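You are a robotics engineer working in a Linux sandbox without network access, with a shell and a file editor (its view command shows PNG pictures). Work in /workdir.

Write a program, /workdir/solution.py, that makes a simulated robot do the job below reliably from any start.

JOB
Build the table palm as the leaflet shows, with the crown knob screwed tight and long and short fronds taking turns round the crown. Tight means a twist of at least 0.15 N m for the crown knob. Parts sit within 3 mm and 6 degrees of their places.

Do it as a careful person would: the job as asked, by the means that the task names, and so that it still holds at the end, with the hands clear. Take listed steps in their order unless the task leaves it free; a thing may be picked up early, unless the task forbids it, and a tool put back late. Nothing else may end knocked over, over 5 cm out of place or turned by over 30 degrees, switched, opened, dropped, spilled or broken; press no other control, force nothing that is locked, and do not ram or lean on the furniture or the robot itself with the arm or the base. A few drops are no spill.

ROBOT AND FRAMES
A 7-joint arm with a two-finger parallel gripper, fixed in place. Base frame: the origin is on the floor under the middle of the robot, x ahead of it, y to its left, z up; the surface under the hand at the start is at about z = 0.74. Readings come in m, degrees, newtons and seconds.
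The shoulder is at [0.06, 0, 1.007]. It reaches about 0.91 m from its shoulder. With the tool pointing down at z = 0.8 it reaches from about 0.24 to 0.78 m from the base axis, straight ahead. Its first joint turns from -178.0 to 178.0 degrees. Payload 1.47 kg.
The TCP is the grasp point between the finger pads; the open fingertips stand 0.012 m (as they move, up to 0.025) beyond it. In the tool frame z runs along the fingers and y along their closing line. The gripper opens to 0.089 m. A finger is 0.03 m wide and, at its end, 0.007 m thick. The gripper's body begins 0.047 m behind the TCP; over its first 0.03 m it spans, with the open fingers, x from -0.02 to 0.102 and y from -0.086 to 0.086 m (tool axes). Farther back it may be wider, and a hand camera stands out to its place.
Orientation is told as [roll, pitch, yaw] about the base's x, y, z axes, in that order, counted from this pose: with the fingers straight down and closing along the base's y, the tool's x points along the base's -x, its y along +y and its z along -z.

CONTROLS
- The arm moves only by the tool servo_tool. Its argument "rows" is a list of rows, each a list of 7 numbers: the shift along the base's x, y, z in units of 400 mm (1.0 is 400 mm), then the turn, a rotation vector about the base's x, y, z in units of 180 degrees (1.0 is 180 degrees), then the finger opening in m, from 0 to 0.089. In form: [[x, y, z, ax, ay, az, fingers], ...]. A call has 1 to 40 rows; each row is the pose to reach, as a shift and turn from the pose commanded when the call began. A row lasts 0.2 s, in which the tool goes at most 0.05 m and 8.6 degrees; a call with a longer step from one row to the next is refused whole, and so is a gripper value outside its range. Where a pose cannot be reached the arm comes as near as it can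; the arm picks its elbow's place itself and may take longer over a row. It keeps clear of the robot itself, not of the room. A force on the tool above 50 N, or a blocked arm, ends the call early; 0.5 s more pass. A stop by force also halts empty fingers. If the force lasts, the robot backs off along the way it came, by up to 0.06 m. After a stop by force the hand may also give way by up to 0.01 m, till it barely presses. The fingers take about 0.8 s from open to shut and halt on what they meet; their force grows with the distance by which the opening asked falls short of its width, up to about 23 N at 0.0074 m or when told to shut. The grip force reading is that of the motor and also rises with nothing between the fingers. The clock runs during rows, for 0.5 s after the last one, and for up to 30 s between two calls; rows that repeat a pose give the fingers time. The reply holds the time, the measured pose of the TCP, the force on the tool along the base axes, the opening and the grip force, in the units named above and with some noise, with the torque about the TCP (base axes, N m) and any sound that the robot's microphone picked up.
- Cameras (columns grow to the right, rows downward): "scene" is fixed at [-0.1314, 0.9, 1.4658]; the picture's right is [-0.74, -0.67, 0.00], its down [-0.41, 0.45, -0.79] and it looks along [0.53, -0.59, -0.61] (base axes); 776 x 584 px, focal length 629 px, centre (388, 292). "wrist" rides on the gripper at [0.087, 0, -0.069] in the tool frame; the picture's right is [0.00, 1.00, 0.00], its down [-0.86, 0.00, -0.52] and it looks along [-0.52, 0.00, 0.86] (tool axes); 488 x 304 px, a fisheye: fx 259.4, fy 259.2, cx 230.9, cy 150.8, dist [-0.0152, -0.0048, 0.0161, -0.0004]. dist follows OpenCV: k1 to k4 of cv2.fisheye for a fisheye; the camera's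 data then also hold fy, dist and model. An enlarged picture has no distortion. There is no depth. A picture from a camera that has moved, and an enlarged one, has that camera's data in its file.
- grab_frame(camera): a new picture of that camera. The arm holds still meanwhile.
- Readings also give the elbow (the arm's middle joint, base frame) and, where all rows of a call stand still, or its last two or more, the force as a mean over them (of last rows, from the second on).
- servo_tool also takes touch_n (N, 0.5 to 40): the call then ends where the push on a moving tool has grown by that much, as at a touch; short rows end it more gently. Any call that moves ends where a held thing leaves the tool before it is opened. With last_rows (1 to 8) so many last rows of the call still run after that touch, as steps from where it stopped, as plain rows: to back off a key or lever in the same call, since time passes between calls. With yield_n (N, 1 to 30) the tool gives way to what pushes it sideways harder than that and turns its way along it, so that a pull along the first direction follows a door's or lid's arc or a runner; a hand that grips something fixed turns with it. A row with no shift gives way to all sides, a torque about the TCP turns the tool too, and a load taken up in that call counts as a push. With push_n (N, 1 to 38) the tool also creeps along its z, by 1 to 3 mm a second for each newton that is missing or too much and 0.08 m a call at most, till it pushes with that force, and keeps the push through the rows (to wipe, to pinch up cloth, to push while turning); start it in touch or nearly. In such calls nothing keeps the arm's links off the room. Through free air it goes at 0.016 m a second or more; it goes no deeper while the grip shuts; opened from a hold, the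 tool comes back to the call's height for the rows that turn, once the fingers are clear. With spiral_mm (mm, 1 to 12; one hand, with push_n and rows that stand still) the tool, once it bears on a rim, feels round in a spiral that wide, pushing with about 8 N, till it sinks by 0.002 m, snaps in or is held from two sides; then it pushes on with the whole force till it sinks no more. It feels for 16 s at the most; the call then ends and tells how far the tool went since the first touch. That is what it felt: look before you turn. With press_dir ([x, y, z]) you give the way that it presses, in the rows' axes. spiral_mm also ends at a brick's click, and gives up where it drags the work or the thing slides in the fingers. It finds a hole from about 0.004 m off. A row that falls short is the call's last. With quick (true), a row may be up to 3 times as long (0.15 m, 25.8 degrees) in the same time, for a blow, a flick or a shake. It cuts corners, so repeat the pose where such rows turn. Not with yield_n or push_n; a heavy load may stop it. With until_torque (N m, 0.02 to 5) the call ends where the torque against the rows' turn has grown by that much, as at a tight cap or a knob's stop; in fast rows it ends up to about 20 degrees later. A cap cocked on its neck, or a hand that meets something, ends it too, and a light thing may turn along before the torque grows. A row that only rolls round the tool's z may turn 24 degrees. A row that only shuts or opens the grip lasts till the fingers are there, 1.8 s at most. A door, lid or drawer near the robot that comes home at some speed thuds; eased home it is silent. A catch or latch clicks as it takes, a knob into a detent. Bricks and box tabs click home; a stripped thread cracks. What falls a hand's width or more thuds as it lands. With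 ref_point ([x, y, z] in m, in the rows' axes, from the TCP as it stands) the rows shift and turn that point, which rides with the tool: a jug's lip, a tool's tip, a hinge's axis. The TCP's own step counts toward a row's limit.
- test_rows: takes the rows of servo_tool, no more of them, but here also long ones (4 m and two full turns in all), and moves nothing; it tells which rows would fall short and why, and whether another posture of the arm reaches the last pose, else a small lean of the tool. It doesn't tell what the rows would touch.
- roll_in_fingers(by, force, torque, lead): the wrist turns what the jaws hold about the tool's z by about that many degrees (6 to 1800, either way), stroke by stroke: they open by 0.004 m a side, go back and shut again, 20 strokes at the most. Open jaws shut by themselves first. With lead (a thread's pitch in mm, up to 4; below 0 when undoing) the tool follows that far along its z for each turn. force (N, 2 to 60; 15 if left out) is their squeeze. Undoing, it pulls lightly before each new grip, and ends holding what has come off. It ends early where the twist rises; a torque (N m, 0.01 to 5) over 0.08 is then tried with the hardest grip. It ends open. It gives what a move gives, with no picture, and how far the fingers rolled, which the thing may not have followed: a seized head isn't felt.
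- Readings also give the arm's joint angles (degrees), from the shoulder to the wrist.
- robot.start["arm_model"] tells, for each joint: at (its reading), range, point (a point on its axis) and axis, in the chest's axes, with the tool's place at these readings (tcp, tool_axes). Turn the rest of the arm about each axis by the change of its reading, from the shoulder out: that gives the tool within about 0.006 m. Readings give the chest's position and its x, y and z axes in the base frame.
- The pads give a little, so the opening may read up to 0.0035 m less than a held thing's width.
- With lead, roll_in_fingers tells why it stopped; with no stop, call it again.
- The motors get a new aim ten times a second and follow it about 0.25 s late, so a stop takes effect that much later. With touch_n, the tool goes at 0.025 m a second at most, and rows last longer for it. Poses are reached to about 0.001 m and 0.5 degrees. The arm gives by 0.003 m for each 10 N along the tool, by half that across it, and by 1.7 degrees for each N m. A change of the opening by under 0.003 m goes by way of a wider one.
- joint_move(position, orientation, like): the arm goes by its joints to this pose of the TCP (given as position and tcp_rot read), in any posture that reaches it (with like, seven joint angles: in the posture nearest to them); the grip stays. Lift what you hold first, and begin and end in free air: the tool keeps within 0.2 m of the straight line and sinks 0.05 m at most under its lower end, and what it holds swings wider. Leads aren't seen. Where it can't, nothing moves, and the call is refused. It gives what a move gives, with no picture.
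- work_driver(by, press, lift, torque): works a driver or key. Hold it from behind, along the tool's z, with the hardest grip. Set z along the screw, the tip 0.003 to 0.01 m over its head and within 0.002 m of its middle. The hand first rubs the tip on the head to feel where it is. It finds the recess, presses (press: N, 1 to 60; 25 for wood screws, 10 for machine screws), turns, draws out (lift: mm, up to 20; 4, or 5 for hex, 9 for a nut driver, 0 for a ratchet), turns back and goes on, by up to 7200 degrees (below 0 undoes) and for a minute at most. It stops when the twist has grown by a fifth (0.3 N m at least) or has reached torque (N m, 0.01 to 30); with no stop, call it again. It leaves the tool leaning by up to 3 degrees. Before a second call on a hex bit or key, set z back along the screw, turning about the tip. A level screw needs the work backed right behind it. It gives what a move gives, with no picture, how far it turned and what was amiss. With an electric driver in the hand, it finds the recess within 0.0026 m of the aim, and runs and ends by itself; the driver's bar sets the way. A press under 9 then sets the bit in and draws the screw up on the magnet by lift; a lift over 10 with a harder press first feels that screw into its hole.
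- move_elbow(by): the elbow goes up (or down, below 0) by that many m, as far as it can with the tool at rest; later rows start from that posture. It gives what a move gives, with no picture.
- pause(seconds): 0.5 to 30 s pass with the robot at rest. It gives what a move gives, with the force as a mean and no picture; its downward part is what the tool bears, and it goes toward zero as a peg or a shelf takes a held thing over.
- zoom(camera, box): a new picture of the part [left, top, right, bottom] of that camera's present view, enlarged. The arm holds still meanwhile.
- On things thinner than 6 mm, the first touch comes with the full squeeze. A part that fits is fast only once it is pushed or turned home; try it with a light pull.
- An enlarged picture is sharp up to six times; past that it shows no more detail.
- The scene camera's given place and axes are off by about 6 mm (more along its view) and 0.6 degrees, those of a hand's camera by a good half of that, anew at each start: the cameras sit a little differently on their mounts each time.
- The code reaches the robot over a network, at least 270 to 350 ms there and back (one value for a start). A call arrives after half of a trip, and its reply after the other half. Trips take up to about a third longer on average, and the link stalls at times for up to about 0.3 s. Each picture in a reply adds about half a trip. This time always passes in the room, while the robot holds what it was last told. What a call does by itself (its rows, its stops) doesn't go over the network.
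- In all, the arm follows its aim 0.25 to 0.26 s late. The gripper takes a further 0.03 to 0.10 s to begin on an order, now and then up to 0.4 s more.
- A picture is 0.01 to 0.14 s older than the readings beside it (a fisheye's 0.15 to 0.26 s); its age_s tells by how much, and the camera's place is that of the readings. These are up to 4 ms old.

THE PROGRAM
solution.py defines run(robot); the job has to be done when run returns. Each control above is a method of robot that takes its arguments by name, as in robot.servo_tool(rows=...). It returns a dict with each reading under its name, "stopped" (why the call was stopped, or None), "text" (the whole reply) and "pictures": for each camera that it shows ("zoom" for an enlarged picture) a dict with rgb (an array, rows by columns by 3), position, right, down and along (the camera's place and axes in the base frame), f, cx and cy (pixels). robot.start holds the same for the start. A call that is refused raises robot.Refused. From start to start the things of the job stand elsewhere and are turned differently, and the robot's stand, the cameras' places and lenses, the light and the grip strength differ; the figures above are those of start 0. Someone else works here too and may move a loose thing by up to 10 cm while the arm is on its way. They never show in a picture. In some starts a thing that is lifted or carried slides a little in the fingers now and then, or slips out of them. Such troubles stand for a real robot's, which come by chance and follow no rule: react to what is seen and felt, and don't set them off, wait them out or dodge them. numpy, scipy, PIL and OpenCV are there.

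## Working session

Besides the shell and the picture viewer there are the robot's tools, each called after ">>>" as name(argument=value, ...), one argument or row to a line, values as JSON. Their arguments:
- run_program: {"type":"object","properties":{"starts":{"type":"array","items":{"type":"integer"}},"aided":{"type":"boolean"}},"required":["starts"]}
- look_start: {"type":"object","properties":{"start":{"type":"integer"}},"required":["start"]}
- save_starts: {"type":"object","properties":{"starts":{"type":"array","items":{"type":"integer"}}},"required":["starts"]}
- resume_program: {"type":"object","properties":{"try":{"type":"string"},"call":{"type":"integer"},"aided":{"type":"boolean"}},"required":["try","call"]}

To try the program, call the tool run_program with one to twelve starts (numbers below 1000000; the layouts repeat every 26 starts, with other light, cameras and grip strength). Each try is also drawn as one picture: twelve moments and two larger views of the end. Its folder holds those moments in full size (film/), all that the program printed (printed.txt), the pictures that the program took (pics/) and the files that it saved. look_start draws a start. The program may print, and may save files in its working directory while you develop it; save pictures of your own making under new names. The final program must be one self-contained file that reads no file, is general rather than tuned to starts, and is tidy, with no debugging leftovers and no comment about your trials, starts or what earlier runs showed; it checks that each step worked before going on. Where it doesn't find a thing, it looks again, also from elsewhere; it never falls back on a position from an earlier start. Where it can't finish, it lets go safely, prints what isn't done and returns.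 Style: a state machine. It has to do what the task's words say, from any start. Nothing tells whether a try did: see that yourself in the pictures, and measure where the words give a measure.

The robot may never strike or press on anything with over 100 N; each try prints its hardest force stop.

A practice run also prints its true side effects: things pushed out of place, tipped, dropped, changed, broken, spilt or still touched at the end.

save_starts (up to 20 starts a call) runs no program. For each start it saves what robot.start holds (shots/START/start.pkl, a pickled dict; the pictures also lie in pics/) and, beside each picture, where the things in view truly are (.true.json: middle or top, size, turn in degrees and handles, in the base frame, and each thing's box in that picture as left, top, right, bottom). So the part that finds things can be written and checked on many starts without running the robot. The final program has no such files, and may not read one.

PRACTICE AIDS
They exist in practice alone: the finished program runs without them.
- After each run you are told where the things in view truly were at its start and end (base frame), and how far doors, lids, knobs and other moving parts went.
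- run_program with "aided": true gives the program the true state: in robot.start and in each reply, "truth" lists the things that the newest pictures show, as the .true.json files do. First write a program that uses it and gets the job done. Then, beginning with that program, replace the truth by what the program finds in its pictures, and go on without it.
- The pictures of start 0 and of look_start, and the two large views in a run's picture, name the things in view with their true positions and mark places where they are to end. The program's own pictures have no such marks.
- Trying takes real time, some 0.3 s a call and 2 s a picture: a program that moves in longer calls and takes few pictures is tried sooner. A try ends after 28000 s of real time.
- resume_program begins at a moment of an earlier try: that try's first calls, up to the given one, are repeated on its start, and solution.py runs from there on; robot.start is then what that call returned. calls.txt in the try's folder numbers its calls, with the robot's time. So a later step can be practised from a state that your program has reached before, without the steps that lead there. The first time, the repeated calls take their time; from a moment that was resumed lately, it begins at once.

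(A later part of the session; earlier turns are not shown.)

```bash
cd /workdir; sed -n 1,280p src/i_job.py
```

```text
# ---------------------------------------------------------------- the job

class Job:
    """The state machine. Each state is a method that returns the next one, or None at the end."""
    STEPS = TRUNK + [KNOB] + [LONG] * 4 + [SHORT] * 4
    TIGHT = 0.25
    PATIENCE = 12
    SEARCH = sorted((offset for offset in 0.0022 * grid(range(-2, 3), range(-2, 3), [0]) if np.linalg.norm(offset) < 0.005),
                    key=lambda offset: np.linalg.norm(offset * [1, 1.3, 0]))

    def __init__(self, robot):
        self.arm = Arm(robot)
        self.site = Site(TABLE_HEIGHT, self.arm.joints_model.shoulder)
        self.calibrated, self.must_look = False, True
        self.views, self.failed_holds, self.passed_over = [], [], []
        self.part = self.plan = self.deliver = self.in_hand = self.origin = self.doubted = None
        self.surveys = self.setbacks = 0

    def run(self):
        state = self.survey
        while state is not None:
            try:
                state = state()
            except Trouble as trouble:
                print(f"{state.__name__}: {trouble}")
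                self.setbacks += 1
                self.must_look |= isinstance(trouble, Lost)
                if state in (self.give_up, self.finish):
                    return
                state = self.recover

    # ---- getting to know the table

    def survey(self):
        """Takes pictures of the whole table, from other places each time."""
        arm, site = self.arm, self.site
        base, offset = site.shoulder * [1, 1, 0] + site.table * Z, (0, 9, -9)[self.surveys % 3]
        stops = [(azimuth, 0.36, 0.42) for azimuth in (75, 44, 11, -22, -55)]
        stops += [(azimuth, 0.66, 0.58) for azimuth in (-45, -23, -1, 21, 43, 65)]
        if arm.tool[1, 3] < 0:
            stops = stops[4::-1] + stops[:4:-1]
        self.surveys += 1
        self.views, obstacles = [], site.obstacles()
        arm.grip(WIDE_OPEN)
        for azimuth, seen, eye in stops:
            out = heading(azimuth + offset)
            tool = arm.eye_pose(base + seen * out, base + (eye + 0.004 * offset) * out + 0.47 * Z, azimuth + offset, 24)
            if arm.travel(tool, obstacles):
                self.views.append(arm.shoot(base + seen * out, 0.27))
        self.update_views()
        pot = find_pot(self.views, site.table + POT_HEIGHT)
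        if pot is None:
            raise Lost("the pot is not in sight")
        if not self.calibrated:
            site.pot = pot
            return self.calibrate
        site.move_pot(pot)
        pot = fit_pot(self.views, pot, 0.002, site.covers()[1:])
        if pot is not None:
            site.move_pot(pot)
        return self.map_table

    def update_views(self):
        for view in self.views:
            view.update()

    def calibrate(self):
        """Looks at the gravel from all round, to learn how the camera sits and how high the table is."""
        arm, site = self.arm, self.site
        centre = site.pot[:3, 3]
        balance(arm.camera, self.views, centre)
        self.update_views()
        site.leaflet = find_leaflet(self.views, site.table)
        outward, obstacles, views = azimuth_of(centre - site.shoulder), site.obstacles(), []
        for side, around, slant, distance, bearing in (
                (0, 0, 14, 0.34, 17), (0, 80, 35, 0.34, 17), (90, 90, 28, 0.34, 28), (90, 180, 25, 0.5, 17),
                (0, 180, 18, 0.42, 22), (-90, 180, 25, 0.5, 17), (-90, -90, 28, 0.34, 28), (0, -80, 35, 0.34, 17)):
            tool = arm.eye_pose(centre, centre + distance * heading(outward + around, 90 - slant), outward + side, bearing)
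            if arm.clearance(obstacles, tool) > 0.01 and arm.travel(tool, obstacles):
                views.append(arm.shoot(centre, 0.085))
        for view in views:
            view.update()
        gravel = calibrate(arm.camera, views, centre)
        if gravel is None:
            raise Lost("the pictures of the gravel do not agree")
        site.pot[2, 3], site.table = gravel, gravel - POT_HEIGHT
        balance(arm.camera, views, centre)
        for view in views:
            view.update()
        pot = fit_pot(views, site.pot)
        if pot is None:
            raise Lost("the pot's rim is not in sight")
        site.pot, self.calibrated = pot, True
        self.update_views()
        return self.map_table

    def map_table(self):
        """Finds the boards and the loose parts in the survey's pictures."""
        site, views = self.site, self.views
        site.loose = []
        leaflet, rack = find_leaflet(views, site.table), find_board(views, site.table, RACK_BOARD, HOLDERS)
        site.leaflet = site.leaflet if leaflet is None else leaflet
        site.rack = site.rack if rack is None else rack
        boards = [(site.rack, RACK_BOARD), (find_board(views, site.table, PARTS_BOARD), PARTS_BOARD)]
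        site.boards = [(T, size) for T, size in boards if T is not None]
        site.loose = find_rings(views, site, Field(*WORK_AREA, 0.0015))
        covers = site.covers()
        site.loose += find_knobs(views, site, Field(*WORK_AREA, 0.002), covers)
        site.loose += find_fronds(views, site, Field(*WORK_AREA, 0.004), covers)
        if self.doubted is not None:
            kind = self.doubted.kind
            if sum(part.kind is kind for part in site.loose + site.built) > self.STEPS.count(kind):
                site.built.remove(self.doubted)
        self.passed_over, self.must_look, self.doubted = [], False, None
        return self.measure_crown if any(part.kind is KNOB for part in site.built) else self.choose

    def measure_crown(self):
        """Finds how the crown stands and is turned, once the knob holds it."""
        arm, site = self.arm, self.site
        crown, obstacles, views = site.crown(), site.obstacles(), []
        for _ in range(3):
            views.append(arm.look(apply(crown.pose, CROWN.height * Z), 0.05, obstacles, 0.24, 14, views))
        site.move_crown(guess_crown(views, site))
        T = fit_crown(views, site)
        if T is None:
            raise Lost("the crown's slots are not in sight")
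        site.move_crown(T)
        return self.choose

    # ---- picking a part up

    def choose(self):
        """Takes the next step of the leaflet and a part for it, the handiest first."""
        site = self.site
        if len(site.built) == len(self.STEPS):
            return self.finish
        kind = self.STEPS[len(site.built)]
        parts = [part for part in site.loose if part.kind is kind and self.passed_over.count(part) < 2]
        if not parts:
            raise Lost(f"no {kind.name} is in sight and in reach")
        self.part = min(parts, key=lambda part: np.linalg.norm(part.middle - self.arm.tool[:3, 3]) - 3 * part.pose[2, 2]
                        - (site.holder_of(part) is not None) + 10 * self.passed_over.count(part))
        return self.inspect

    def inspect(self):
        """Looks closely at the part and plans what to do with it."""
        arm, site, part = self.arm, self.site, self.part
        obstacles, self.views = site.obstacles(), []
        for _ in range(2):
            self.views.append(arm.look(part.middle, self.span(part), obstacles, 0.28, 25, self.views))
        self.refine(self.views)
        for plan, self.deliver in self.ways(Planner(arm, site, part, self.failed_holds)):
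            self.plan = plan()
            if self.plan is not None:
                return self.inspect_holder if self.deliver == self.park else self.pick
        self.passed_over.append(part)
        return self.choose

    def ways(self, planner):
        """What can be done with the part, the most direct first: how to plan it and the state that does it.

        A part that only needs more room waits till the others of its kind have had their turn.
        """
        part, detours = self.part, [] if self.part.moved else [(planner.to_move, self.set_down)]
        if part.kind is KNOB:
            way = planner.to_screw, self.screw
        elif not isinstance(part.kind, Frond):
            way = planner.to_thread, self.thread
        elif part.pose[2, 2] < -0.3:
            way = planner.to_turn_over, self.turn_over
        elif abs(part.pose[2, 1]) > 0.7:
            way = planner.to_park, self.park
        else:
            way = planner.to_plant, self.plant
            detours.insert(0, (planner.to_park, self.park))
        if isinstance(part.kind, Frond):
            twisting = Planner(self.arm, self.site, part, self.failed_holds, levelling(part))
            detours += [(twisting.to_park, self.park), (twisting.to_move, self.set_down)]
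        waits = part not in self.passed_over and sum(other.kind is part.kind for other in self.site.loose) > 1
        return [way] if waits else [way] + detours

    def inspect_holder(self):
        """Finds the holder that the frond is to stand in, as the rack is light and may have shifted."""
        arm, site, views = self.arm, self.site, []
        holder = site.holder_of(Part(self.part.kind, self.plan.goal))
        for _ in range(2):
            views.append(arm.look(holder[:3, 3], 0.04, site.obstacles(), 0.24, 16, views))
        found = fit_holder(views, holder, site)
        if found is None:
            raise Lost("the holder is not where it was")
        site.move_rack(found[:3, 3] - holder[:3, 3])
        self.plan.goal = shifted(self.plan.goal, found[:3, 3] - holder[:3, 3])
        return self.pick

    @staticmethod
    def span(part):
        return np.linalg.norm(np.ptp(part.kind.points, axis=0)) / 2 + 0.012

    def refine(self, views):
        found = refit(views, self.part, self.site)
        if found is None:
            raise Lost(f"the {self.part.kind.name} is not where it was")
        self.part.pose = found.pose

    def pick(self):
        """Checks once more that the part is still there, and grips it."""
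        arm, site, part, plan, hold = self.arm, self.site, self.part, self.plan, self.plan.hold
        grasp = plan.twist @ hold.grasp
        self.failed_holds.append(part.pose @ grasp)
        arm.opening = plan.opening
        if not arm.travel(backed(part.pose @ grasp, Planner.APPROACH), site.obstacles()):
            raise Trouble(f"there is no way to the {part.kind.name}")
        view = arm.shoot(part.middle, self.span(part))
        if not still_there(view, part, site):
            raise Lost(f"the {part.kind.name} has been moved")
        self.refine(self.views + [view])
        tool = part.pose @ grasp
        arm.line(backed(tool, 0.04))
        if arm.line(tool, step=0.005, touch_n=4) and gap(arm.tool, tool)[0] > 0.002:
            arm.line(backed(tool, Planner.APPROACH))
            raise Trouble(f"the fingers met something before the {part.kind.name}")
        arm.settle(tool)
        self.in_hand = inverse(arm.tool) @ part.pose @ plan.twist
        self.in_hand[1, 3] = inverse(hold.grasp)[1, 3]
        arm.grip(0.0)
        if not -0.004 < arm.width - hold.width < 0.007 or arm.width < 0.004:
            arm.grip(plan.opening)
            arm.line(backed(tool, Planner.APPROACH))
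            raise Lost(f"the fingers have no proper hold of the {part.kind.name}")
        site.loose.remove(part)
        arm.load, self.origin = apply(self.in_hand, part.kind.cloud), part.pose
        return self.lift

    def lift(self):
        """Lifts the part. A frond in a holder is set straight first, and put back if the rack comes along."""
        arm, holder = self.arm, self.site.holder_of(self.part)
        if holder is None:
            arm.line(shifted(arm.aim, 0.004 * Z + Planner(arm, self.site, self.part, []).way_up(arm.tool, arm.width)), step=0.008)
        else:
            held = arm.tool @ self.in_hand
            arm.line(self.tool_for(upright(held, apply(held, -Frond.TAB / 2 * Z) + Frond.TAB / 2 * Z)))
        low = arm.aim.copy()
        arm.line(shifted(low, 0.024 * Z), step=0.006)
        if holder is not None and arm.weight() > 0.7:
            arm.line(low, step=0.004)
            self.let_go(RELEASE, -Planner.APPROACH * low[:3, 2])
            raise Lost("the frond sticks in its holder")
        arm.line(shifted(arm.aim, 0.025 * Z))
        return self.deliver

    # ---- carrying and letting go

    def tool_for(self, goal):
        return goal @ inverse(self.in_hand)

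    def carry(self, goal, above):
        if not self.arm.travel(shifted(self.tool_for(goal), above * Z), self.site.obstacles()):
            raise Trouble(f"there is no way to where the {self.part.kind.name} is to go")

    def load_bodies(self):
        return self.part.kind.bodies(self.arm.tool @ self.in_hand)

    def check_load(self):
        """Looks how the part really sits in the fingers."""
        arm = self.arm
        held = Part(self.part.kind, arm.tool @ self.in_hand)
        view = arm.shoot(held.middle, self.span(held))
        self.in_hand = inverse(arm.tool) @ fit_in_hand(view, held, self.site)
        arm.load = apply(self.in_hand, held.kind.cloud)

    def check_pot(self):
        """Makes sure that the pot still stands where it did, and takes its place afresh."""
        arm, site = self.arm, self.site
        view = arm.shoot(site.pot[:3, 3], 0.09)
        pot = fit_pot([view], site.pot, covers=self.load_bodies() + site.covers()[1:])
        if pot is None:
            raise Lost("the pot is not where it was")
        site.move_pot(pot)
```

```bash
cd /workdir; sed -n 281,530p src/i_job.py; cat dev/u8.py; cat dev/off.py; cat dev/trace.py
```

```text
    def press_down(self, tool, touch):
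        """Lowers the load towards this pose of the tool till it bears on something."""
        arm = self.arm
        for _ in range(6):
            height = arm.tool[2, 3]
            if not arm.line(tool, step=0.004, touch_n=touch) or height - arm.tool[2, 3] < 0.001:
                break

    def lower_onto(self, goal, depth, entered, touch):
        """Lowers the load from the goal by the depth, trying all round till it enters. Returns how far it went.

        It has entered where it goes deeper than was to be expected of a miss, or than it did elsewhere.
        """
        arm, reached = self.arm, []

        def probe(offset):
            tool = shifted(self.tool_for(goal), offset @ spin(azimuth_of(goal[:3, 0]) * Z).T)
            height = tool[2, 3] + max(0.012, 0.004 - min(reached, default=0))
            if reached:
                arm.line(shifted(arm.aim, (height - arm.aim[2, 3]) * Z), step=0.008)
            arm.line(shifted(tool, (height - tool[2, 3]) * Z))
            arm.settle(shifted(tool, (height - tool[2, 3]) * Z))
            self.press_down(shifted(tool, -depth * Z), touch)
            return tool[2, 3] - arm.tool[2, 3]

        for offset in self.SEARCH:
            reached.append(probe(offset))
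            if reached[-1] > min(entered, min(reached) + entered + 0.002):
                return reached[-1]
            if max(reached) > min(reached) + entered + 0.002:
                return probe(self.SEARCH[np.argmax(reached)])
        arm.line(shifted(arm.aim, 0.03 * Z))
        raise Lost(f"the {self.part.kind.name} does not go in")

    def let_go(self, spare, away):
        """Opens the fingers and draws the hand away. The part keeps the pose in which it was held."""
        arm = self.arm
        self.part.pose, arm.load = arm.tool @ self.in_hand, None
        arm.grip(arm.width + spare)
        arm.line(shifted(arm.aim, 0.02 * unit(away)), step=0.01)
        arm.line(shifted(arm.aim, away - 0.02 * unit(away)))

    def build_in(self, T):
        """Counts the part as built in. Till it is seen there, it counts only if it is not found on the table."""
        self.part.pose, self.doubted = T, self.part
        self.site.built.append(self.part)

    def confirm(self, seen):
        if not seen:
            raise Lost(f"the {self.part.kind.name} is not seen in its place")
        self.failed_holds, self.passed_over, self.setbacks, self.doubted = [], [], 0, None

    # ---- the steps of the leaflet

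    def hold_over_rod(self):
        """Brings the part over the rod and returns the pose in which it stands upright on the rod's tip."""
        self.carry(self.plan.goal, 0.025)
        self.check_pot()
        self.check_load()
        return upright(self.arm.tool @ self.in_hand, self.site.pot[:3, 3] + Site.ROD_LENGTH * Z)

    def thread(self):
        """Leads a part of the trunk down the rod, as far as the hand has room."""
        arm, site = self.arm, self.site
        goal, obstacles = self.hold_over_rod(), site.obstacles()
        depth = next((depth for depth in np.arange(goal[2, 3] - site.seat(), 0, -0.002)
                      if obstacles.hand(shifted(self.tool_for(goal), -depth * Z), arm.width) > 0.005), 0.03)
        self.lower_onto(goal, depth, Site.STUD_LENGTH + 0.006, touch=6)
        self.let_go(0.014, (depth + 0.045) * Z)
        self.build_in(upright(self.part.pose, [*site.pot[:2, 3], site.seat()]))
        return self.check_trunk

    def check_trunk(self):
        """Sees that the part has come to rest on the one before."""
        arm, site, part = self.arm, self.site, self.part
        views, seen = [], False
        while not seen and len(views) < 3:
            views.append(arm.look(part.middle, 0.11, site.obstacles(), 0.28, 16, views))
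            pot = fit_pot(views[-1:], site.pot, covers=site.covers()[1:])
            if pot is not None:
                site.move_pot(pot)
                seen = on_trunk(views[-1], part)
        self.confirm(seen)
        return self.choose

    def screw(self):
        """Sets the knob on the stud."""
        if self.lower_onto(self.hold_over_rod(), 0.014, 0.002, touch=3) > 0.012:
            self.arm.line(shifted(self.arm.aim, 0.04 * Z))
            raise Lost("the knob has met no stud")
        self.part.pose, self.arm.load = self.arm.tool @ self.in_hand, None
        return self.tighten

    def tighten(self):
        arm, site = self.arm, self.site
        for _ in range(6):
            if "twist" in (arm.command("roll_in_fingers", by=900, force=20, torque=self.TIGHT, lead=1)["stopped"] or ""):
                break
        else:
            raise Trouble("the knob does not come tight")
        arm.opening = arm.width
        arm.grip(KNOB.width + 0.02)
        arm.line(shifted(arm.aim, 0.07 * Z))
        self.build_in(pose(None, [*site.pot[:2, 3], site.seat()]))
        return self.check_knob

    def check_knob(self):
        """Sees that the knob has gone down onto the crown."""
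        arm, site, knob = self.arm, self.site, self.part
        views = [arm.look(knob.middle, 0.04, site.obstacles(), 0.24, 50)]
        T, overlap, _ = fit_outline(views, KNOB, knob.pose, SHIFT, (0.002, 0.001, 0.0005), brassiness, (), np.array([3, 3, 0.02]))
        self.confirm(overlap > 0.7 and abs(T[2, 3] - knob.pose[2, 3]) < 0.0025)
        return self.measure_crown

    def push_home(self, goal, force):
        """Sets the tab of the frond in the hand into a slot. Where it binds, it may turn in the fingers."""
        arm = self.arm
        if self.lower_onto(shifted(goal, Frond.TAB * Z), Frond.TAB + 0.007, 0.005, touch=3) > Frond.TAB + 0.005:
            arm.line(shifted(arm.aim, 0.04 * Z))
            raise Lost("the tab has met no slot")
        beyond = shifted(arm.aim, (self.tool_for(goal)[2, 3] - arm.aim[2, 3] - 0.006) * Z)
        self.press_down(beyond, force)
        if arm.tool[2, 3] - self.tool_for(goal)[2, 3] > 0.003:
            arm.ease_grip()
            self.press_down(beyond, force / 2)
        self.let_go(RELEASE, -Planner.APPROACH * arm.aim[:3, 2])

    def plant(self):
        """Pushes a frond into its slot in the crown, after a look from beside it that the palm is still there."""
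        arm, site, goal = self.arm, self.site, self.plan.goal
        points = apply(self.tool_for(goal), arm.outline())
        above = (site.canopy(points) - points[:, 2]).max() + 0.005
        aside = goal[:3, 1] * np.sign(goal[:3, 1] @ (site.shoulder - goal[:3, 3]))
        self.carry(shifted(goal, 0.08 * aside), above)
        if not palm_still_there(arm.shoot(site.crown().middle, 0.09), site, self.load_bodies()):
            raise Lost("the palm is not where it was")
        self.carry(goal, above)
        self.check_load()
        self.push_home(goal, 10)
        self.build_in(goal @ Frond.SAG)
        return self.check_frond

    def check_frond(self):
        """Sees that the frond stands home in its slot, and takes it again if it stands there otherwise."""
        arm, site, frond = self.arm, self.site, self.part
        obstacles, views = site.obstacles(), []
        for _ in range(2):
            views.append(arm.look(apply(frond.pose, 0.03 * X), 0.1, obstacles, 0.26, 25, views))
        T = fit_crown(views, site)
        if T is not None:
            site.move_crown(T)
        found = fit_frond(views, frond, site, site.covers(frond), (0.003, 0.0015, 0.0007))
        distance, angle = gap(found.pose, frond.pose)
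        if found.quality > 0.6 and (distance > 0.0023 or angle > 3.5):
            site.built.remove(frond)
            site.loose.append(found)
            self.doubted = None
            raise Trouble(f"the {frond.kind.name} is not home in its slot")
        self.confirm(found.quality > 0.6)
        return self.choose

    # ---- bringing a part to where it can be used

    def leave_loose(self):
        """Counts the part among the loose ones again. Too many such detours end the job."""
        self.site.loose.append(self.part)
        self.setbacks += 1
        if self.setbacks > self.PATIENCE:
            return self.give_up
        return self.survey if self.must_look else self.inspect

    def park(self):
        """Stands a frond in an empty holder."""
        self.carry(self.plan.goal, 0.05)
        self.check_load()
        self.push_home(self.plan.goal, 5)
        self.part.pose = self.plan.goal
        return self.leave_loose

    def set_down(self):
        arm, tool = self.arm, self.tool_for(self.plan.goal)
        self.carry(self.plan.goal, 0.04)
        arm.line(shifted(tool, 0.014 * Z))
        self.press_down(shifted(tool, -0.006 * Z), touch=2)
        self.let_go(0.012, -Planner.APPROACH * arm.aim[:3, 2])
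        self.part.moved = True
        return self.leave_loose

    def turn_over(self):
        """Stands a frond on the tip of its blade and lets it swing in a light grip till it lies on its belly."""
        arm, kind, hold, goal = self.arm, self.part.kind, self.plan.hold, self.plan.goal
        self.carry(goal, 0.04)
        arm.line(shifted(goal @ hold.grasp, 0.014 * Z))
        arm.ease_grip()
        self.press_down(shifted(goal @ hold.grasp, -0.003 * Z), touch=2)
        shares, higher = np.linspace(0, 1, 25), (arm.tool[2, 3] - (goal @ hold.grasp)[2, 3]) * Z
        path = laying_down(kind, hold, goal, shares, press=0.002)
        arm.follow([shifted(tool, (1 - share) * higher) for tool, share in zip(path, shares)])
        self.let_go(0.012, Planner.APPROACH * Z)
        self.part.pose = on_tip(kind, apply(goal, kind.tip) * [1, 1, 0] + apply(goal, kind.blade_cloud)[:, 2].min() * Z,
                                azimuth_of(goal[:3, 1]) - 90, kind.belly_pitch)
        return self.leave_loose

    # ---- when something has gone wrong, and the end

    def recover(self):
        """Puts back what the hand holds, or elsewhere if that has failed, then goes on from the survey or the next part."""
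        arm, site = self.arm, self.site
        self.must_look |= self.doubted is not None
        if self.setbacks > self.PATIENCE + (0 if arm.load is None else 2):
            return self.give_up
        if arm.load is None:
            return self.survey if self.must_look else self.choose
        origin, self.origin = self.origin, None
        if origin is not None and origin[2, 3] < site.table + 0.1:
            holder = site.holder_of(self.part)
            if holder is None:
                self.plan.goal = origin
                return self.set_down
            self.plan.goal = upright(origin, apply(origin, -Frond.TAB / 2 * Z) + Frond.TAB / 2 * Z)
            return self.park
        plan = Planner(arm, site, self.part, []).to_move([(0, self.plan.opening, self.plan.hold)])
        if plan is None:
            raise Trouble(f"there is no place for the {self.part.kind.name}")
        self.plan = plan
        return self.set_down

    def finish(self):
        """Takes the hand well clear of the palm."""
        arm, site = self.arm, self.site
        side = azimuth_of(site.pot[:3, 3] - site.shoulder)
        side -= 45 * np.sign(side)
        arm.travel(pose(frame(-Z, heading(side)), site.shoulder * [1, 1, 0] + 0.38 * heading(side) + (site.table + 0.38) * Z),
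                   site.obstacles())
        return None

    def give_up(self):
        left = self.STEPS[len(self.site.built):]
        print("Not done:", ", ".join(kind.name for kind in left))
        if self.arm.load is not None:
            self.press_down(shifted(self.arm.aim, (self.site.table - self.arm.aim[2, 3]) * Z), touch=3)
            self.let_go(0.012, 0.06 * Z)
        return None if self.site.pot is None else self.finish


def run(robot):
    Job(robot).run()
import sys;sys.path.insert(0,'/workdir/dev')
from off import *
def surveys(run):
    V,st,cam=load(run);S=states(run);out=[]
    for e in S:
        if e['name']=='map_table':
            last=max(v.index for v in V[:e['view']] if v.tag=='survey');first=last
            while first>0 and V[first-1].tag=='survey' and last-first<10: first-=1
            nxt=next((s for s in S if s['call']>=e['call'] and s is not e and S.index(s)>S.index(e)),None) if 0 else S[[id(x) for x in S].index(id(e))+1:][:1]
            if not nxt: continue
            truth={}
            for v in V[first:last+1]:
                for t in v.e['truth']: truth[t['name'],tuple(np.round(t['centre'],2))]=t
            out.append((V[first:last+1],nxt[0]['site'],list(truth.values()),e['call']))
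    return out
NAMES={'trunk section':SECTION,'trunk foot':FOOT,'coconut ring':COCONUTS,'slotted crown':CROWN,'crown knob':KNOB}
if __name__=='__main__':
  for run in sys.argv[1:]:
    vs,site,truth,call=surveys(run)[-1];t0=time.time();field=Field(*WORK_AREA,0.002)
    covers=site.fixtures()+[b for p in site.loose if isinstance(p.kind,Frond) for b in p.bodies]
    score=field.lay(vs,lambda v:roundness(v)*~v.draw(covers,0),site.table+0.018)
    pk=field.peaks(score,None,site.table+0.018,0.016,0.2);t1=time.time()
    res=[]
    for t in truth:
        if t['name'] in NAMES and 0.7<t['centre'][2]<0.79:
            d=[np.linalg.norm(T[:2,3]-t['centre'][:2]) for q,T in pk];k=int(np.argmin(d));res.append(f"{t['name'][-4:]}{t['tilt']}:#{k} {pk[k][0]:.2f} {d[k]*1000:.0f}mm")
    print(run,len(pk),round(t1-t0,1),res)
    cv2.imwrite('dev/o.png',np.uint8(255*score.T[::-1,::-1]))
import sys;sys.path.insert(0,'/workdir/dev')
from sol import *
import pickle,time,json,glob
from mont import mont
np.set_printoptions(precision=4,suppress=True,linewidth=200)
def old(s):
    D=pickle.load(open(f'/workdir/runs/009_start{s}/log.pkl','rb'));cam=CameraSetup();V=[]
    for e in D['log']:
        if e['cam']=='wrist':
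            v=View(e['pic'],cam,pose(e['R'],e['p']),e['opening']);v.tag=e['tag'];V.append(v)
    for v in V: v.update()
    return V,D,cam
def stream(path):
    out=[]
    with open(path,'rb') as f:
        while True:
            try: out.append(pickle.load(f))
            except EOFError: return out
def load(run,calibrated=True):
    d=glob.glob(f'/workdir/runs/{run}')[0];E=stream(d+'/views.pkl');cam=CameraSetup();V=[]
    cam.offsets=[e['off'] for e in E]
    if calibrated: cam.mount=E[-1]['mount'];cam.gains=E[-1]['gains']
    for e in E:
        v=View.__new__(View);v.raw=e['raw'];v.size=v.raw.shape[1::-1];v.focal=e['f'];v.centre=e['c'];v.camera=cam;v.tool=e['tool'];v.opening=e['opening'];v.told=e['told']
        v.tag=e['tag'];v.e=e;v.index=len(V);v.update();V.append(v)
    return V,pickle.load(open(d+'/start.pkl','rb')),cam
KINDS={k.name:k for k in TRUNK+[KNOB,LONG,SHORT]}
def states(run):
    d=glob.glob(f'/workdir/runs/{run}')[0];st=pickle.load(open(d+'/start.pkl','rb'));out=[]
    for name,call,nv,table,pot,leaflet,rack,boards,loose,built,part,inh,goal in stream(d+'/states.pkl'):
        s=Site(table,Kinematics(st).shoulder);s.pot,s.leaflet,s.rack,s.boards=pot,leaflet,rack,boards
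        s.loose=[Part(KINDS[n],T) for n,T in loose];s.built=[Part(KINDS[n],T) for n,T in built]
        p=None if not part else next((q for q in s.loose if q.kind.name==part[0] and np.allclose(q.pose,part[1])),Part(KINDS[part[0]],part[1]))
        out.append(dict(name=name,call=call,view=nv,site=s,part=p,in_hand=inh,goal=goal))
    return out
def overlay(v,pts=(),size=None,colour=(255,0,0),gamma=1):
    im=(255*(v.raw/255)**gamma).astype(np.uint8).copy()
    for P in pts:
        for q in v.project(P): cv2.circle(im,tuple(int(x) for x in q.clip(-999,999).round()),1,colour,-1)
    return im
def outline(v,kind,T,im=None,colour=(255,0,0)):
    im=v.raw.copy() if im is None else im
    c,_=cv2.findContours(np.uint8(v.draw(kind.bodies(T))),cv2.RETR_LIST,cv2.CHAIN_APPROX_NONE);cv2.drawContours(im,c,-1,colour,1);return im
import re
def calls(run):
    C={}
    for l in open(glob.glob(f'/workdir/runs/{run}')[0]+'/calls.log'):
        m=re.search(r"t ([\d.]+) (\[.*?\]) (\[.*?\]) F (\[.*?\]) M (\[.*?\]) w (\S+)",l)
        if m: C[int(l.split()[0])]=(pose(Rotation.from_euler('xyz',eval(m[3]),degrees=True).as_matrix()@TOOL_DOWN,eval(m[2])),np.array(eval(m[4])),float(m[6]),l)
    return C
class Stub:
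    Refused=KeyError
    def __init__(s,st): s.start=st
def arm_at(st,v,tool=None,width=None):
    a=Arm(Stub(st));a.tool=v.tool.copy() if tool is None else tool;a.aim=a.tool.copy();a.joints=v.e['joints'].copy();a.width=v.opening if width is None else width;a.opening=a.width;return a
def state_at(S,call,name):
    return [s for s in S if s['call']<=call and s['name']==name][-1]
# ---- tracing of the job (development only)
def _short(T):
    return f"{(T[:3,3]*1000).round(1)} yaw{azimuth_of(T[:3,0]):.0f} tilt{angle_between(T[:3,2],Z):.1f}"
def _truth_near(name, p):
    T = [t for t in (_TRUTH[0] or []) if name.split()[-1] in t['name']]
    if not T: return ''
    t = min(T, key=lambda t: np.linalg.norm(p - t['centre']))
    return f" | truth d{((p - t['centre'])*1000).round(1)} yaw{t['yaw']:.0f} tilt{t['tilt']}"
def _wrap_state(name):
    f = getattr(Job, name)
    def g(self):
        TAG[0] = name; t = _time.process_time()
        note('>>', name, self.part.kind.name if self.part else '', 't', self.arm.reply['time'])
        if name == 'pick':
            h = self.plan.hold; tool = self.part.pose @ h.grasp
            note('   plan', self.deliver.__name__, f'cost {self.plan.cost:.1f} tilt {angle_between(tool[:3,2],-Z):.0f}/{angle_between((self.plan.goal@h.grasp)[:3,2],-Z):.0f} tip', (apply(h.grasp, finger_tip(h.width)*Z)*1000).round(), 'x', h.grasp[:3,0].round(1), 'goal', _short(self.plan.goal))
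        _pk.dump((name, _CALLS[0], len(LOG), self.site.table, self.site.pot, self.site.leaflet, self.site.rack, self.site.boards, [(p.kind.name, p.pose) for p in self.site.loose], [(p.kind.name, p.pose) for p in self.site.built],
                  self.part and (self.part.kind.name, self.part.pose), self.in_hand, self.plan and self.plan.goal), open('states.pkl', 'ab'))
        try: r = f(self)
        except Trouble as e:
            note('!!', name, type(e).__name__, e); raise
        if name == 'map_table':
            note('   map', sorted((p.kind.name.split()[0][:4] + p.kind.name.split()[-1][:2], round(float(p.quality), 2)) for p in self.site.loose), 'cpu', round(_time.process_time() - t))
        if name == 'measure_crown': note('   crown', _short(self.site.crown().pose), _truth_near('slotted', self.site.crown().middle))
        if name == 'pick': note('   width', self.arm.width)
        return r
    g.__name__ = name
    setattr(Job, name, g)
for _n in [n for n, f in vars(Job).items() if callable(f) and getattr(f, '__code__', None) and f.__code__.co_argcount == 1 and n not in ('run', '__init__', 'update_views', 'load_bodies', 'check_load', 'check_pot', 'hold_over_rod', 'leave_loose')]: _wrap_state(_n)
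_refit, _inhand, _fit_pot, _fit_frond = refit, fit_in_hand, fit_pot, fit_frond
def refit(views, part, site):
    r = _refit(views, part, site)
    note('   refit', None if r is None else f'q{r.quality:.2f} moved {gap(r.pose, part.pose)[0]*1000:.1f} ' + _short(r.pose) + _truth_near(r.kind.name, r.middle)); return r
def fit_in_hand(view, part, site):
    T = _inhand(view, part, site); a = inverse(view.tool)
    note('   inhand', 'prior', _truth_near(part.kind.name, part.middle), 'KEPT' if T is part.pose else '', (((a @ T)[:3,3] - (a @ part.pose)[:3,3])*1000).round(1), rotvec_of((a @ T)[:3,:3] @ (a @ part.pose)[:3,:3].T).round(1), _truth_near(part.kind.name, apply(T, part.kind.middle))); return T
def fit_pot(views, T, *a, **k):
    r = _fit_pot(views, T, *a, **k)
    if TAG[0] not in ('calibrate',): note('   pot', None if r is None else ((r[:3,3] - T[:3,3])*1000).round(1))
    return r
def fit_frond(views, frond, site, covers, cells, **o):
    r = _fit_frond(views, frond, site, covers, cells, **o)
    if TAG[0] == 'check_frond':
        d = inverse(frond.pose) @ r.pose
        note('   planted', f'q{r.quality:.2f}', (d[:3,3]*1000).round(1), rotvec_of(d[:3,:3]).round(1), _truth_near(r.kind.name, apply(_JOB[0].plan.goal, r.kind.middle)))
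    return r
_fit_crown, _on_trunk, _psthere, _fit_outline = fit_crown, on_trunk, palm_still_there, fit_outline
def fit_crown(views, site, covers=()):
    r = _fit_crown(views, site, covers); c = site.crown()
    note('   crownfit', None if r is None else (((r[:3,3]-c.pose[:3,3])*1000).round(1), round(wrap(azimuth_of(r[:3,0])-azimuth_of(c.pose[:3,0])),1), _truth_near('slotted', apply(r, c.kind.middle)), 'my yaw', round(azimuth_of(r[:3,0]),1))); return r
def on_trunk(view, part):
    r = _on_trunk(view, part); note('   on_trunk', r, round(angle_between(view.eye-part.middle, Z)), _truth_near(part.kind.name, part.middle)); return r
def fit_outline(views, shape, T, *a, **k):
    r = _fit_outline(views, shape, T, *a, **k)
    if shape is KNOB and TAG[0] in ('tighten', 'plant', 'check_knob'): note('   knobfit', ((r[0][:3,3]-T[:3,3])*1000).round(1), round(r[1],2), round(r[2],2), _truth_near('knob', apply(r[0], KNOB.middle)))
    return r
_press = Job.press_down
def _logged_press(self, tool, touch):
    r = _press(self, tool, touch); T = self.arm.tool @ self.in_hand
    note('   press', touch, 'part at', (T[:3,3]*1000).round(1), 'off', ((self.arm.tool[:3,3]-tool[:3,3])*1000).round(1), 'F', self.arm.force); return r
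Job.press_down = _logged_press
_print = print
def print(*a, **k):
    if 'file' in k: _print(*a, **k)
    elif a[0].startswith('Not done'): note(*a)
_fit_holder, _weight, _ease = fit_holder, Arm.weight, Arm.ease_grip
def fit_holder(views, holder, site):
    r = _fit_holder(views, holder, site); note('   holder', None if r is None else ((r[:3,3]-holder[:3,3])*1000).round(1)); return r
def _w(self):
    r = _weight(self); note('   weight', round(r, 2)); return r
def _e(self):
    w = self.width; _ease(self); note('   ease', w, self.width, self.reply['grasp_force'], self.force)
Arm.weight, Arm.ease_grip = _w, _e
Job.PATIENCE = 8
_JOB = [None]
def run(robot):
    _JOB[0] = Job(Spy(robot)); _JOB[0].run(); note('END', len(_JOB[0].site.built), _JOB[0].arm.reply['time'], 'cpu', round(_time.process_time()))
```

```bash
cd /workdir; cat dev/u7.py; cat dev/x_drop.py; cat dev/dbg.py; grep -n "def find_holes" -A75 /tmp/src_017/e_parts.py
```

```text
import sys;sys.path.insert(0,'/workdir/dev')
from off import *
def strengths(view, curves, T, shifts):
    pixels, normals = across(view, curves, T)
    spots = pixels + (view.project(T[:3, 3] + shifts) - view.project(T[:3, 3]))[:, None]
    step = normals * max(1.0, 0.0005 * view.focal / np.linalg.norm(T[:3, 3] - view.eye))
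    rise = view.sample(contrast(view), spots + step) - view.sample(contrast(view), spots - step)
    return np.linalg.norm(rise, axis=2), view.sample(view.free, spots) > 0.99
def poses_of(kind, place, tilts):
    return [kind.resting(tilt, yaw, place) for tilt in tilts for yaw in (range(0, 360, 12) if tilt % 180 else (0,))]
SH=grid(np.arange(-6,6.1,1),np.arange(-6,6.1,1),[0])/1000
def judge(views, kind, T, thr=0.12, base=0.5):
    total=0
    for v in views:
        s,seen=strengths(v,kind.edges(v,T),T,SH)
        g=((np.minimum(s/thr,1)-base)*seen).sum(1).reshape(13,13).astype(np.float32)
        total=total+cv2.dilate(g,np.ones((2,2)))
    k=total.argmax();return total.flat[k]/len(views),shifted(T,SH[k])
if __name__=='__main__':
  ims=[];labels=[]
  for s in (52,53,54,55,56,58,61,62):
    V,st,cam=load(f'018_start{s}');site=states(f'018_start{s}')[-1]['site']
    last=max(v.index for v in V if v.tag=='survey');close=V[last+1:]
    for vs in zip(close[::2],close[1::2]):
        v=vs[0];t=min(v.e['truth'],key=lambda t:np.linalg.norm(v.e['target']-t['centre']))
        kind={'section':SECTION,'foot':FOOT,'ring':COCONUTS,'crown':CROWN}[t['name'].split()[-1]]
        place=np.array(t['centre'])+[0.003,-0.002,0];place[2]=site.floor(place[None])[0];t0=time.time();res=[]
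        for tilt in kind.tilts:
            g,T=max((judge(vs,kind,T) for T in poses_of(kind,place,[tilt])),key=lambda x:x[0])
            T2,sup=fit_edges(vs,kind.edges,T,ANYHOW,(0.003,0.002,0.001),stiffness=0.05)
            g2=np.mean([((np.minimum(strengths(v,kind.edges(v,T2),T2,np.zeros((1,3)))[0]/0.12,1)-0.5)).sum() for v in vs])
            res.append((g2,round(g),tilt,T2,sup))
        g2,g,tilt,T,sup=max(res,key=lambda r:r[0])
        print(s,t['name'][-7:],t['tilt'],'->',round(angle_between(T[:3,2],Z)),((apply(T,kind.middle)-t['centre'])*1000).round(1),round(sup,2),[(r[2],r[1],round(r[0])) for r in res],round(time.time()-t0,1))
        im=overlay(v,[apply(T,kind.edges(v,T)[:,:3])],gamma=0.7)
        c=v.project(v.e['target']).astype(int);h=int(0.04*v.focal/np.linalg.norm(v.eye-v.e['target']))
        ims.append(cv2.resize(cv2.getRectSubPix(im,(2*h,2*h),tuple(map(float,c))),(170,170),interpolation=cv2.INTER_AREA));labels.append(f"{s} {t['tilt']}")
  mont(ims,7,'dev/o.png',labels)
# ---- harness: ease test, then let the round parts fall to collect pictures of how they lie
_rng = np.random.default_rng()
_stage = {'ease': 0, 'done': [], 'looked': 0}
Job.PATIENCE = 6
def _truth(self):
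    self.arm.robot.grab_frame(camera='scene'); return _TRUTH[0]
def _choose(self):
    site = self.site
    if _stage['ease'] < 1:
        _stage['ease'] += 1
        backs = [p for p in site.loose if p.kind is LONG and p.pose[2, 2] < -0.3]
        if backs:
            self.part = backs[0]; self.passed_over = [self.part]; return self.inspect
    parts = [p for p in site.loose if not isinstance(p.kind, Frond) and not p.moved and self.passed_over.count(p) < 2]
    if parts and not _stage['looked'] and self.arm.reply['time'] < 620:
        self.part = min(parts, key=lambda p: np.linalg.norm(p.middle - self.arm.tool[:3, 3])); return self.inspect
    _stage['looked'] += 1
    if _stage['looked'] == 1: return self.survey
    seen = {}
    for e in _all_truth: 
        for t in e or []:
            if 'frond' not in t['name'] and 'pot' not in t['name']: seen[tuple(np.round(t['centre'], 2))] = t
    for t in seen.values():
        if t['tilt'] > 20 and t['centre'][2] > 0.7 and t['size'][0] < 0.07:
            note('   close', t); vs = []
            try:
                for _ in range(2): vs.append(self.arm.look(np.array(t['centre']), 0.05, site.obstacles(), 0.28, 25, vs))
            except Trouble as e: note('   nolook', e)
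    return None
_choose.__name__ = 'choose'; Job.choose = _choose
_all_truth = []
_sh = Arm.shoot
def _s(self, *a):
    v = _sh(self, *a)
    if _stage['looked'] == 1: _all_truth.append(_TRUTH[0])
    return v
Arm.shoot = _s
def _drop(self):
    arm, site, part = self.arm, self.site, self.part
    pl = Planner(arm, site, part, []); places = pl.free_places(0.04, 8)
    for _ in range(30):
        place = places[_rng.integers(len(places))]
        tilt, h = [(0, 0.04), (0, 0.12), (0, 0.24), (60, 0.05), (60, 0.12), (45, 0.2), (70, 0.08)][_rng.integers(7)]
        held = arm.tool @ self.in_hand; out = unit((place - site.shoulder) * [1, 1, 0])
        goal = pose(spin(-tilt * np.cross(Z, out)) @ held[:3, :3], place + h * Z)
        way = heading(_rng.uniform(0, 360)); tool = self.tool_for(goal)
        if arm.clearance(site.obstacles(), shifted(tool, 0.06 * way)) > 0.01 and arm.clearance(site.obstacles(), shifted(tool, -0.06 * way)) > 0.01 and arm.travel(shifted(tool, -0.06 * way * (tilt == 0)), site.obstacles()): break
    arm.load = None; speed = _rng.choice([0.02, 0.04])
    if tilt == 0: arm.follow([shifted(tool, (speed * (k + 1) - 0.06) * way) for k in range(3)], arm.width + 0.02)
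    else: arm.grip(min(arm.width + 0.03, 0.089))
    arm.line(shifted(arm.aim, 0.08 * Z)); arm.command('pause', seconds=2)
    arm.shoot(place, 0.3)
    near = [t for t in _TRUTH[0] if part.kind.name.split()[-1] in t['name'] and not any(np.linalg.norm(p.middle - t['centre']) < 0.012 for p in site.loose)]
    t = min(near, key=lambda t: np.linalg.norm(place - t['centre']), default=None)
    note('   dropped', part.kind.name, 'tilt', tilt, 'h', h, 'v', speed * 5 * (tilt == 0), '->', t and (t['tilt'], round(np.linalg.norm((place - t['centre'])[:2]), 3), t['centre']))
    part.moved = True
    if t: part.pose = pose(None, t['centre'] - part.kind.middle); site.loose.append(part)
    return self.choose
_drop.__name__ = 'drop'; Job.thread = Job.screw = _drop
def _ease_test(self):
    for k in (0.0058, 0.0060, 0.0062, 0.0063, 0.0064, 0.0065, 0.0066, 0.0067, 0.0068, 0.0070, 0.0072):
        w, t = self.width, self.reply['time']; self.grip(k); note('   easy', w, k, round(self.reply['time'] - t, 1), self.width, self.reply['grasp_force'])
        if self.reply['grasp_force'] < 0.5: break
        if k < 0.0072: self.grip(0.0)
Arm.ease_grip = _ease_test
Job.leave_loose = lambda self: self.choose
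# ---- debug layer (development only)
import pickle as _pk, time as _time
LOG = []
TAG = ['']
_shoot = Arm.shoot
def _logged_shoot(self, target, radius):
    v = _shoot(self, target, radius)
    e = dict(tag=TAG[0], raw=v.raw, f=v.focal, c=v.centre, told=v.told, tool=v.tool, opening=v.opening, off=self.camera.offsets[-1],
             target=np.array(target), time=self.reply.get('time'), truth=_TRUTH[0], n=_CALLS[0], mount=self.camera.mount.copy(), gains=self.camera.gains.copy(), joints=self.joints.copy())
    v.index = len(LOG); LOG.append(1)
    with open('views.pkl', 'ab') as f: _pk.dump(e, f)
    return v
Arm.shoot = _logged_shoot
_TRUTH = [None]; _CALLS = [0]
def note(*a):
    with open('notes.txt', 'a') as f: print(f'[{_CALLS[0]} v{len(LOG)}]', *a, file=f)
class Spy:
    def __init__(self, robot):
        self._r = robot; self.start = robot.start; self.Refused = robot.Refused
        _TRUTH[0] = robot.start.get('truth')
        _pk.dump(dict(robot.start), open('start.pkl', 'wb'))
    def __getattr__(self, name):
        fn = getattr(self._r, name)
        def call(**k):
            _CALLS[0] += 1
            try: r = fn(**k)
            except self._r.Refused as e:
                with open('calls.log', 'a') as f: print(_CALLS[0], name, 'REFUSED', e, file=f)
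                raise
            if r.get('truth') is not None and name in ('zoom', 'grab_frame'): _TRUTH[0] = r['truth']
            with open('calls.log', 'a') as f:
                print(_CALLS[0], TAG[0], name, {a: (len(b) if a == 'rows' else b) for a, b in k.items()}, 't', r.get('time'), r.get('position'), r.get('tcp_rot'), 'F', r.get('mean force', r.get('wrist_force')), 'M', r.get('moment'), 'w', r.get('opening'), r.get('grasp_force'),
                      'STOP ' + str(r['stopped']) if r.get('stopped') else '', [l for l in r.get('text', '').split('\n') if l.split(':')[0] not in _KNOWN][:6] if name != 'zoom' else '', file=f)
            return r
        return call
_KNOWN = {'time', 'position', 'tcp_rot', 'wrist_force', 'moment', 'opening', 'grasp_force', 'joint angles', 'elbow', 'chest position', 'chest axes', 'mean force', ''}
np.set_printoptions(precision=4, suppress=True, linewidth=200)
148:def find_holes(view, field, z):
149-    """Places at the height z that are darker than all that lies round them."""
150-    light = view.plan(contrast(view)[..., 1], (*field.low, z), field.step, field.size)
151-    seen = view.plan(view.free, (*field.low, z), field.step, field.size)
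152-    reach = round(0.0105 / field.step)
153-    round_about = cv2.circle(np.zeros((2 * reach + 1,) * 2, np.uint8), (reach, reach), reach, 1)
154-    score = cv2.erode(light * (seen > 0.99), round_about) - cv2.GaussianBlur(light, (0, 0), 0.003 / field.step)
155-    return [T[:3, 3] for _, T in field.peaks(score * (seen > 0.99), None, z, 0.008, 0.12)]
156-
157-
158-def ring_kinds(view, points):
159-    """The rings whose colour these points all have."""
160-    spots = view.project(points)
161-    a, b = (view.sample(channel, spots) for channel in view.tint)
162-    if a.std() > 0.1 or view.sample(contrast(view), spots)[:, 1].std() > 0.17:
163-        return []
164-    if a.mean() > 0.15:
165-        return [CROWN] if b.mean() > 0.2 else []
166-    if b.mean() + 0.5 * a.mean() > 0.45:
167-        return [COCONUTS]
168-    return [FOOT, SECTION] if a.mean() < -0.12 else []
169-
170-
171-def find_rings(views, site, field):
172-    """The parts with a hole that stand upright in the field."""
173-    rings = []
174-    for view in reversed(views):
175-        hidden = view.draw(site.fixtures())
176-        for place in find_holes(view, field, site.table + 0.027):
177-            pixel = view.project(place)
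178-            if hidden[tuple(pixel.astype(int)[::-1])] or any(
179-                    np.linalg.norm(view.project(apply(ring.pose, ring.kind.height * Z)) - pixel)
180-                    * np.linalg.norm(place - view.eye) / view.focal < 0.48 * ring.kind.width for ring in rings):
181-                continue
182-            options = []
183-            for kind in ring_kinds(view, place + circle(0.0105, count=16)):
184-                floor = site.floor(view.on_level(pixel, site.table + kind.height)[None])[0]
185-                T = pose(None, view.on_level(pixel, floor + kind.height) - kind.height * Z)
186-                T = fit_edges([view], kind.edges, T, SLIDE, (0.003, 0.0015))[0]
187-                others = [other for other in showing(views, T[:3, 3]) if other is view or
188-                          edge_score([other], kind.edges, fit_edges([other], kind.edges, T, SLIDE, (0.004, 0.002))[0]) > 0.6]
189-                T = fit_edges(others, kind.edges, T, SHIFT, (0.004, 0.002, 0.0015), stiffness=0.5)[0]
190-                options.append(Part(kind, T, edge_score(others, kind.rims, T)))
191-            best = max(options, key=lambda ring: ring.quality + 0.12 * (ring.kind is FOOT), default=None)
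192-            if best is not None and best.quality > 0.77:
193-                rings.append(best)
194-    return rings
195-
196-
197-def find_knobs(views, site, field, covers):
198-    z = site.table + 0.02
199-    brass = field.lay(views, lambda view: view.cached("free brass", lambda: brassiness(view) * ~view.draw(covers, 2)), z)
200-    marks = np.vstack([circle(0.005, count=8), circle(0.009, count=12), circle(0.022, count=20)])
201-    score = field.gather([brass] * 20 + [-brass] * 20, marks) / 20
202-    knobs = []
203-    for _, T in field.peaks(score, None, z, 0.03, 0.4)[:3]:
204-        T[2, 3] = site.floor(T[None, :3, 3])[0]
205-        T, overlap, _ = fit_outline(showing(views, T[:3, 3]), KNOB, T, SHIFT, (0.002, 0.001), brassiness, covers, 0.3)
206-        if overlap > 0.7:
207-            knobs.append(Part(KNOB, T, overlap))
208-    return knobs
209-
210-
211-def guess_fronds(views, site, field, covers):
212-    """Rough poses of fronds, the likeliest first, from the colours of stalk and blade."""
213-    masks = {id(view): greenness(view) * ~view.draw(covers, 1) for view in views}
214-    colours = {"stalk": lambda a, b: a < 0.45,
215-               LONG: lambda a, b: (b < 0.27 + 0.6 * a) & (a > 0.25),
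216-               SHORT: lambda a, b: (b > 0.27 + 0.6 * a) & (a > 0.3)}
217-    images = {(name, id(view)): cv2.dilate(masks[id(view)] * (0.3 + 0.7 * np.float32(test(*view.tint))), None)
218-              for name, test in colours.items() for view in views}
219-    layers, guesses = {}, []
220-    for kind in (LONG, SHORT):
221-        names = ["stalk"] * 2 * len(kind.stalk_marks) + [kind] * len(kind.blade_marks)
222-        for rest in kind.rests:
223-            marks = apply(rest, np.vstack([kind.stalk_marks, kind.stalk_marks, kind.blade_marks]))
```

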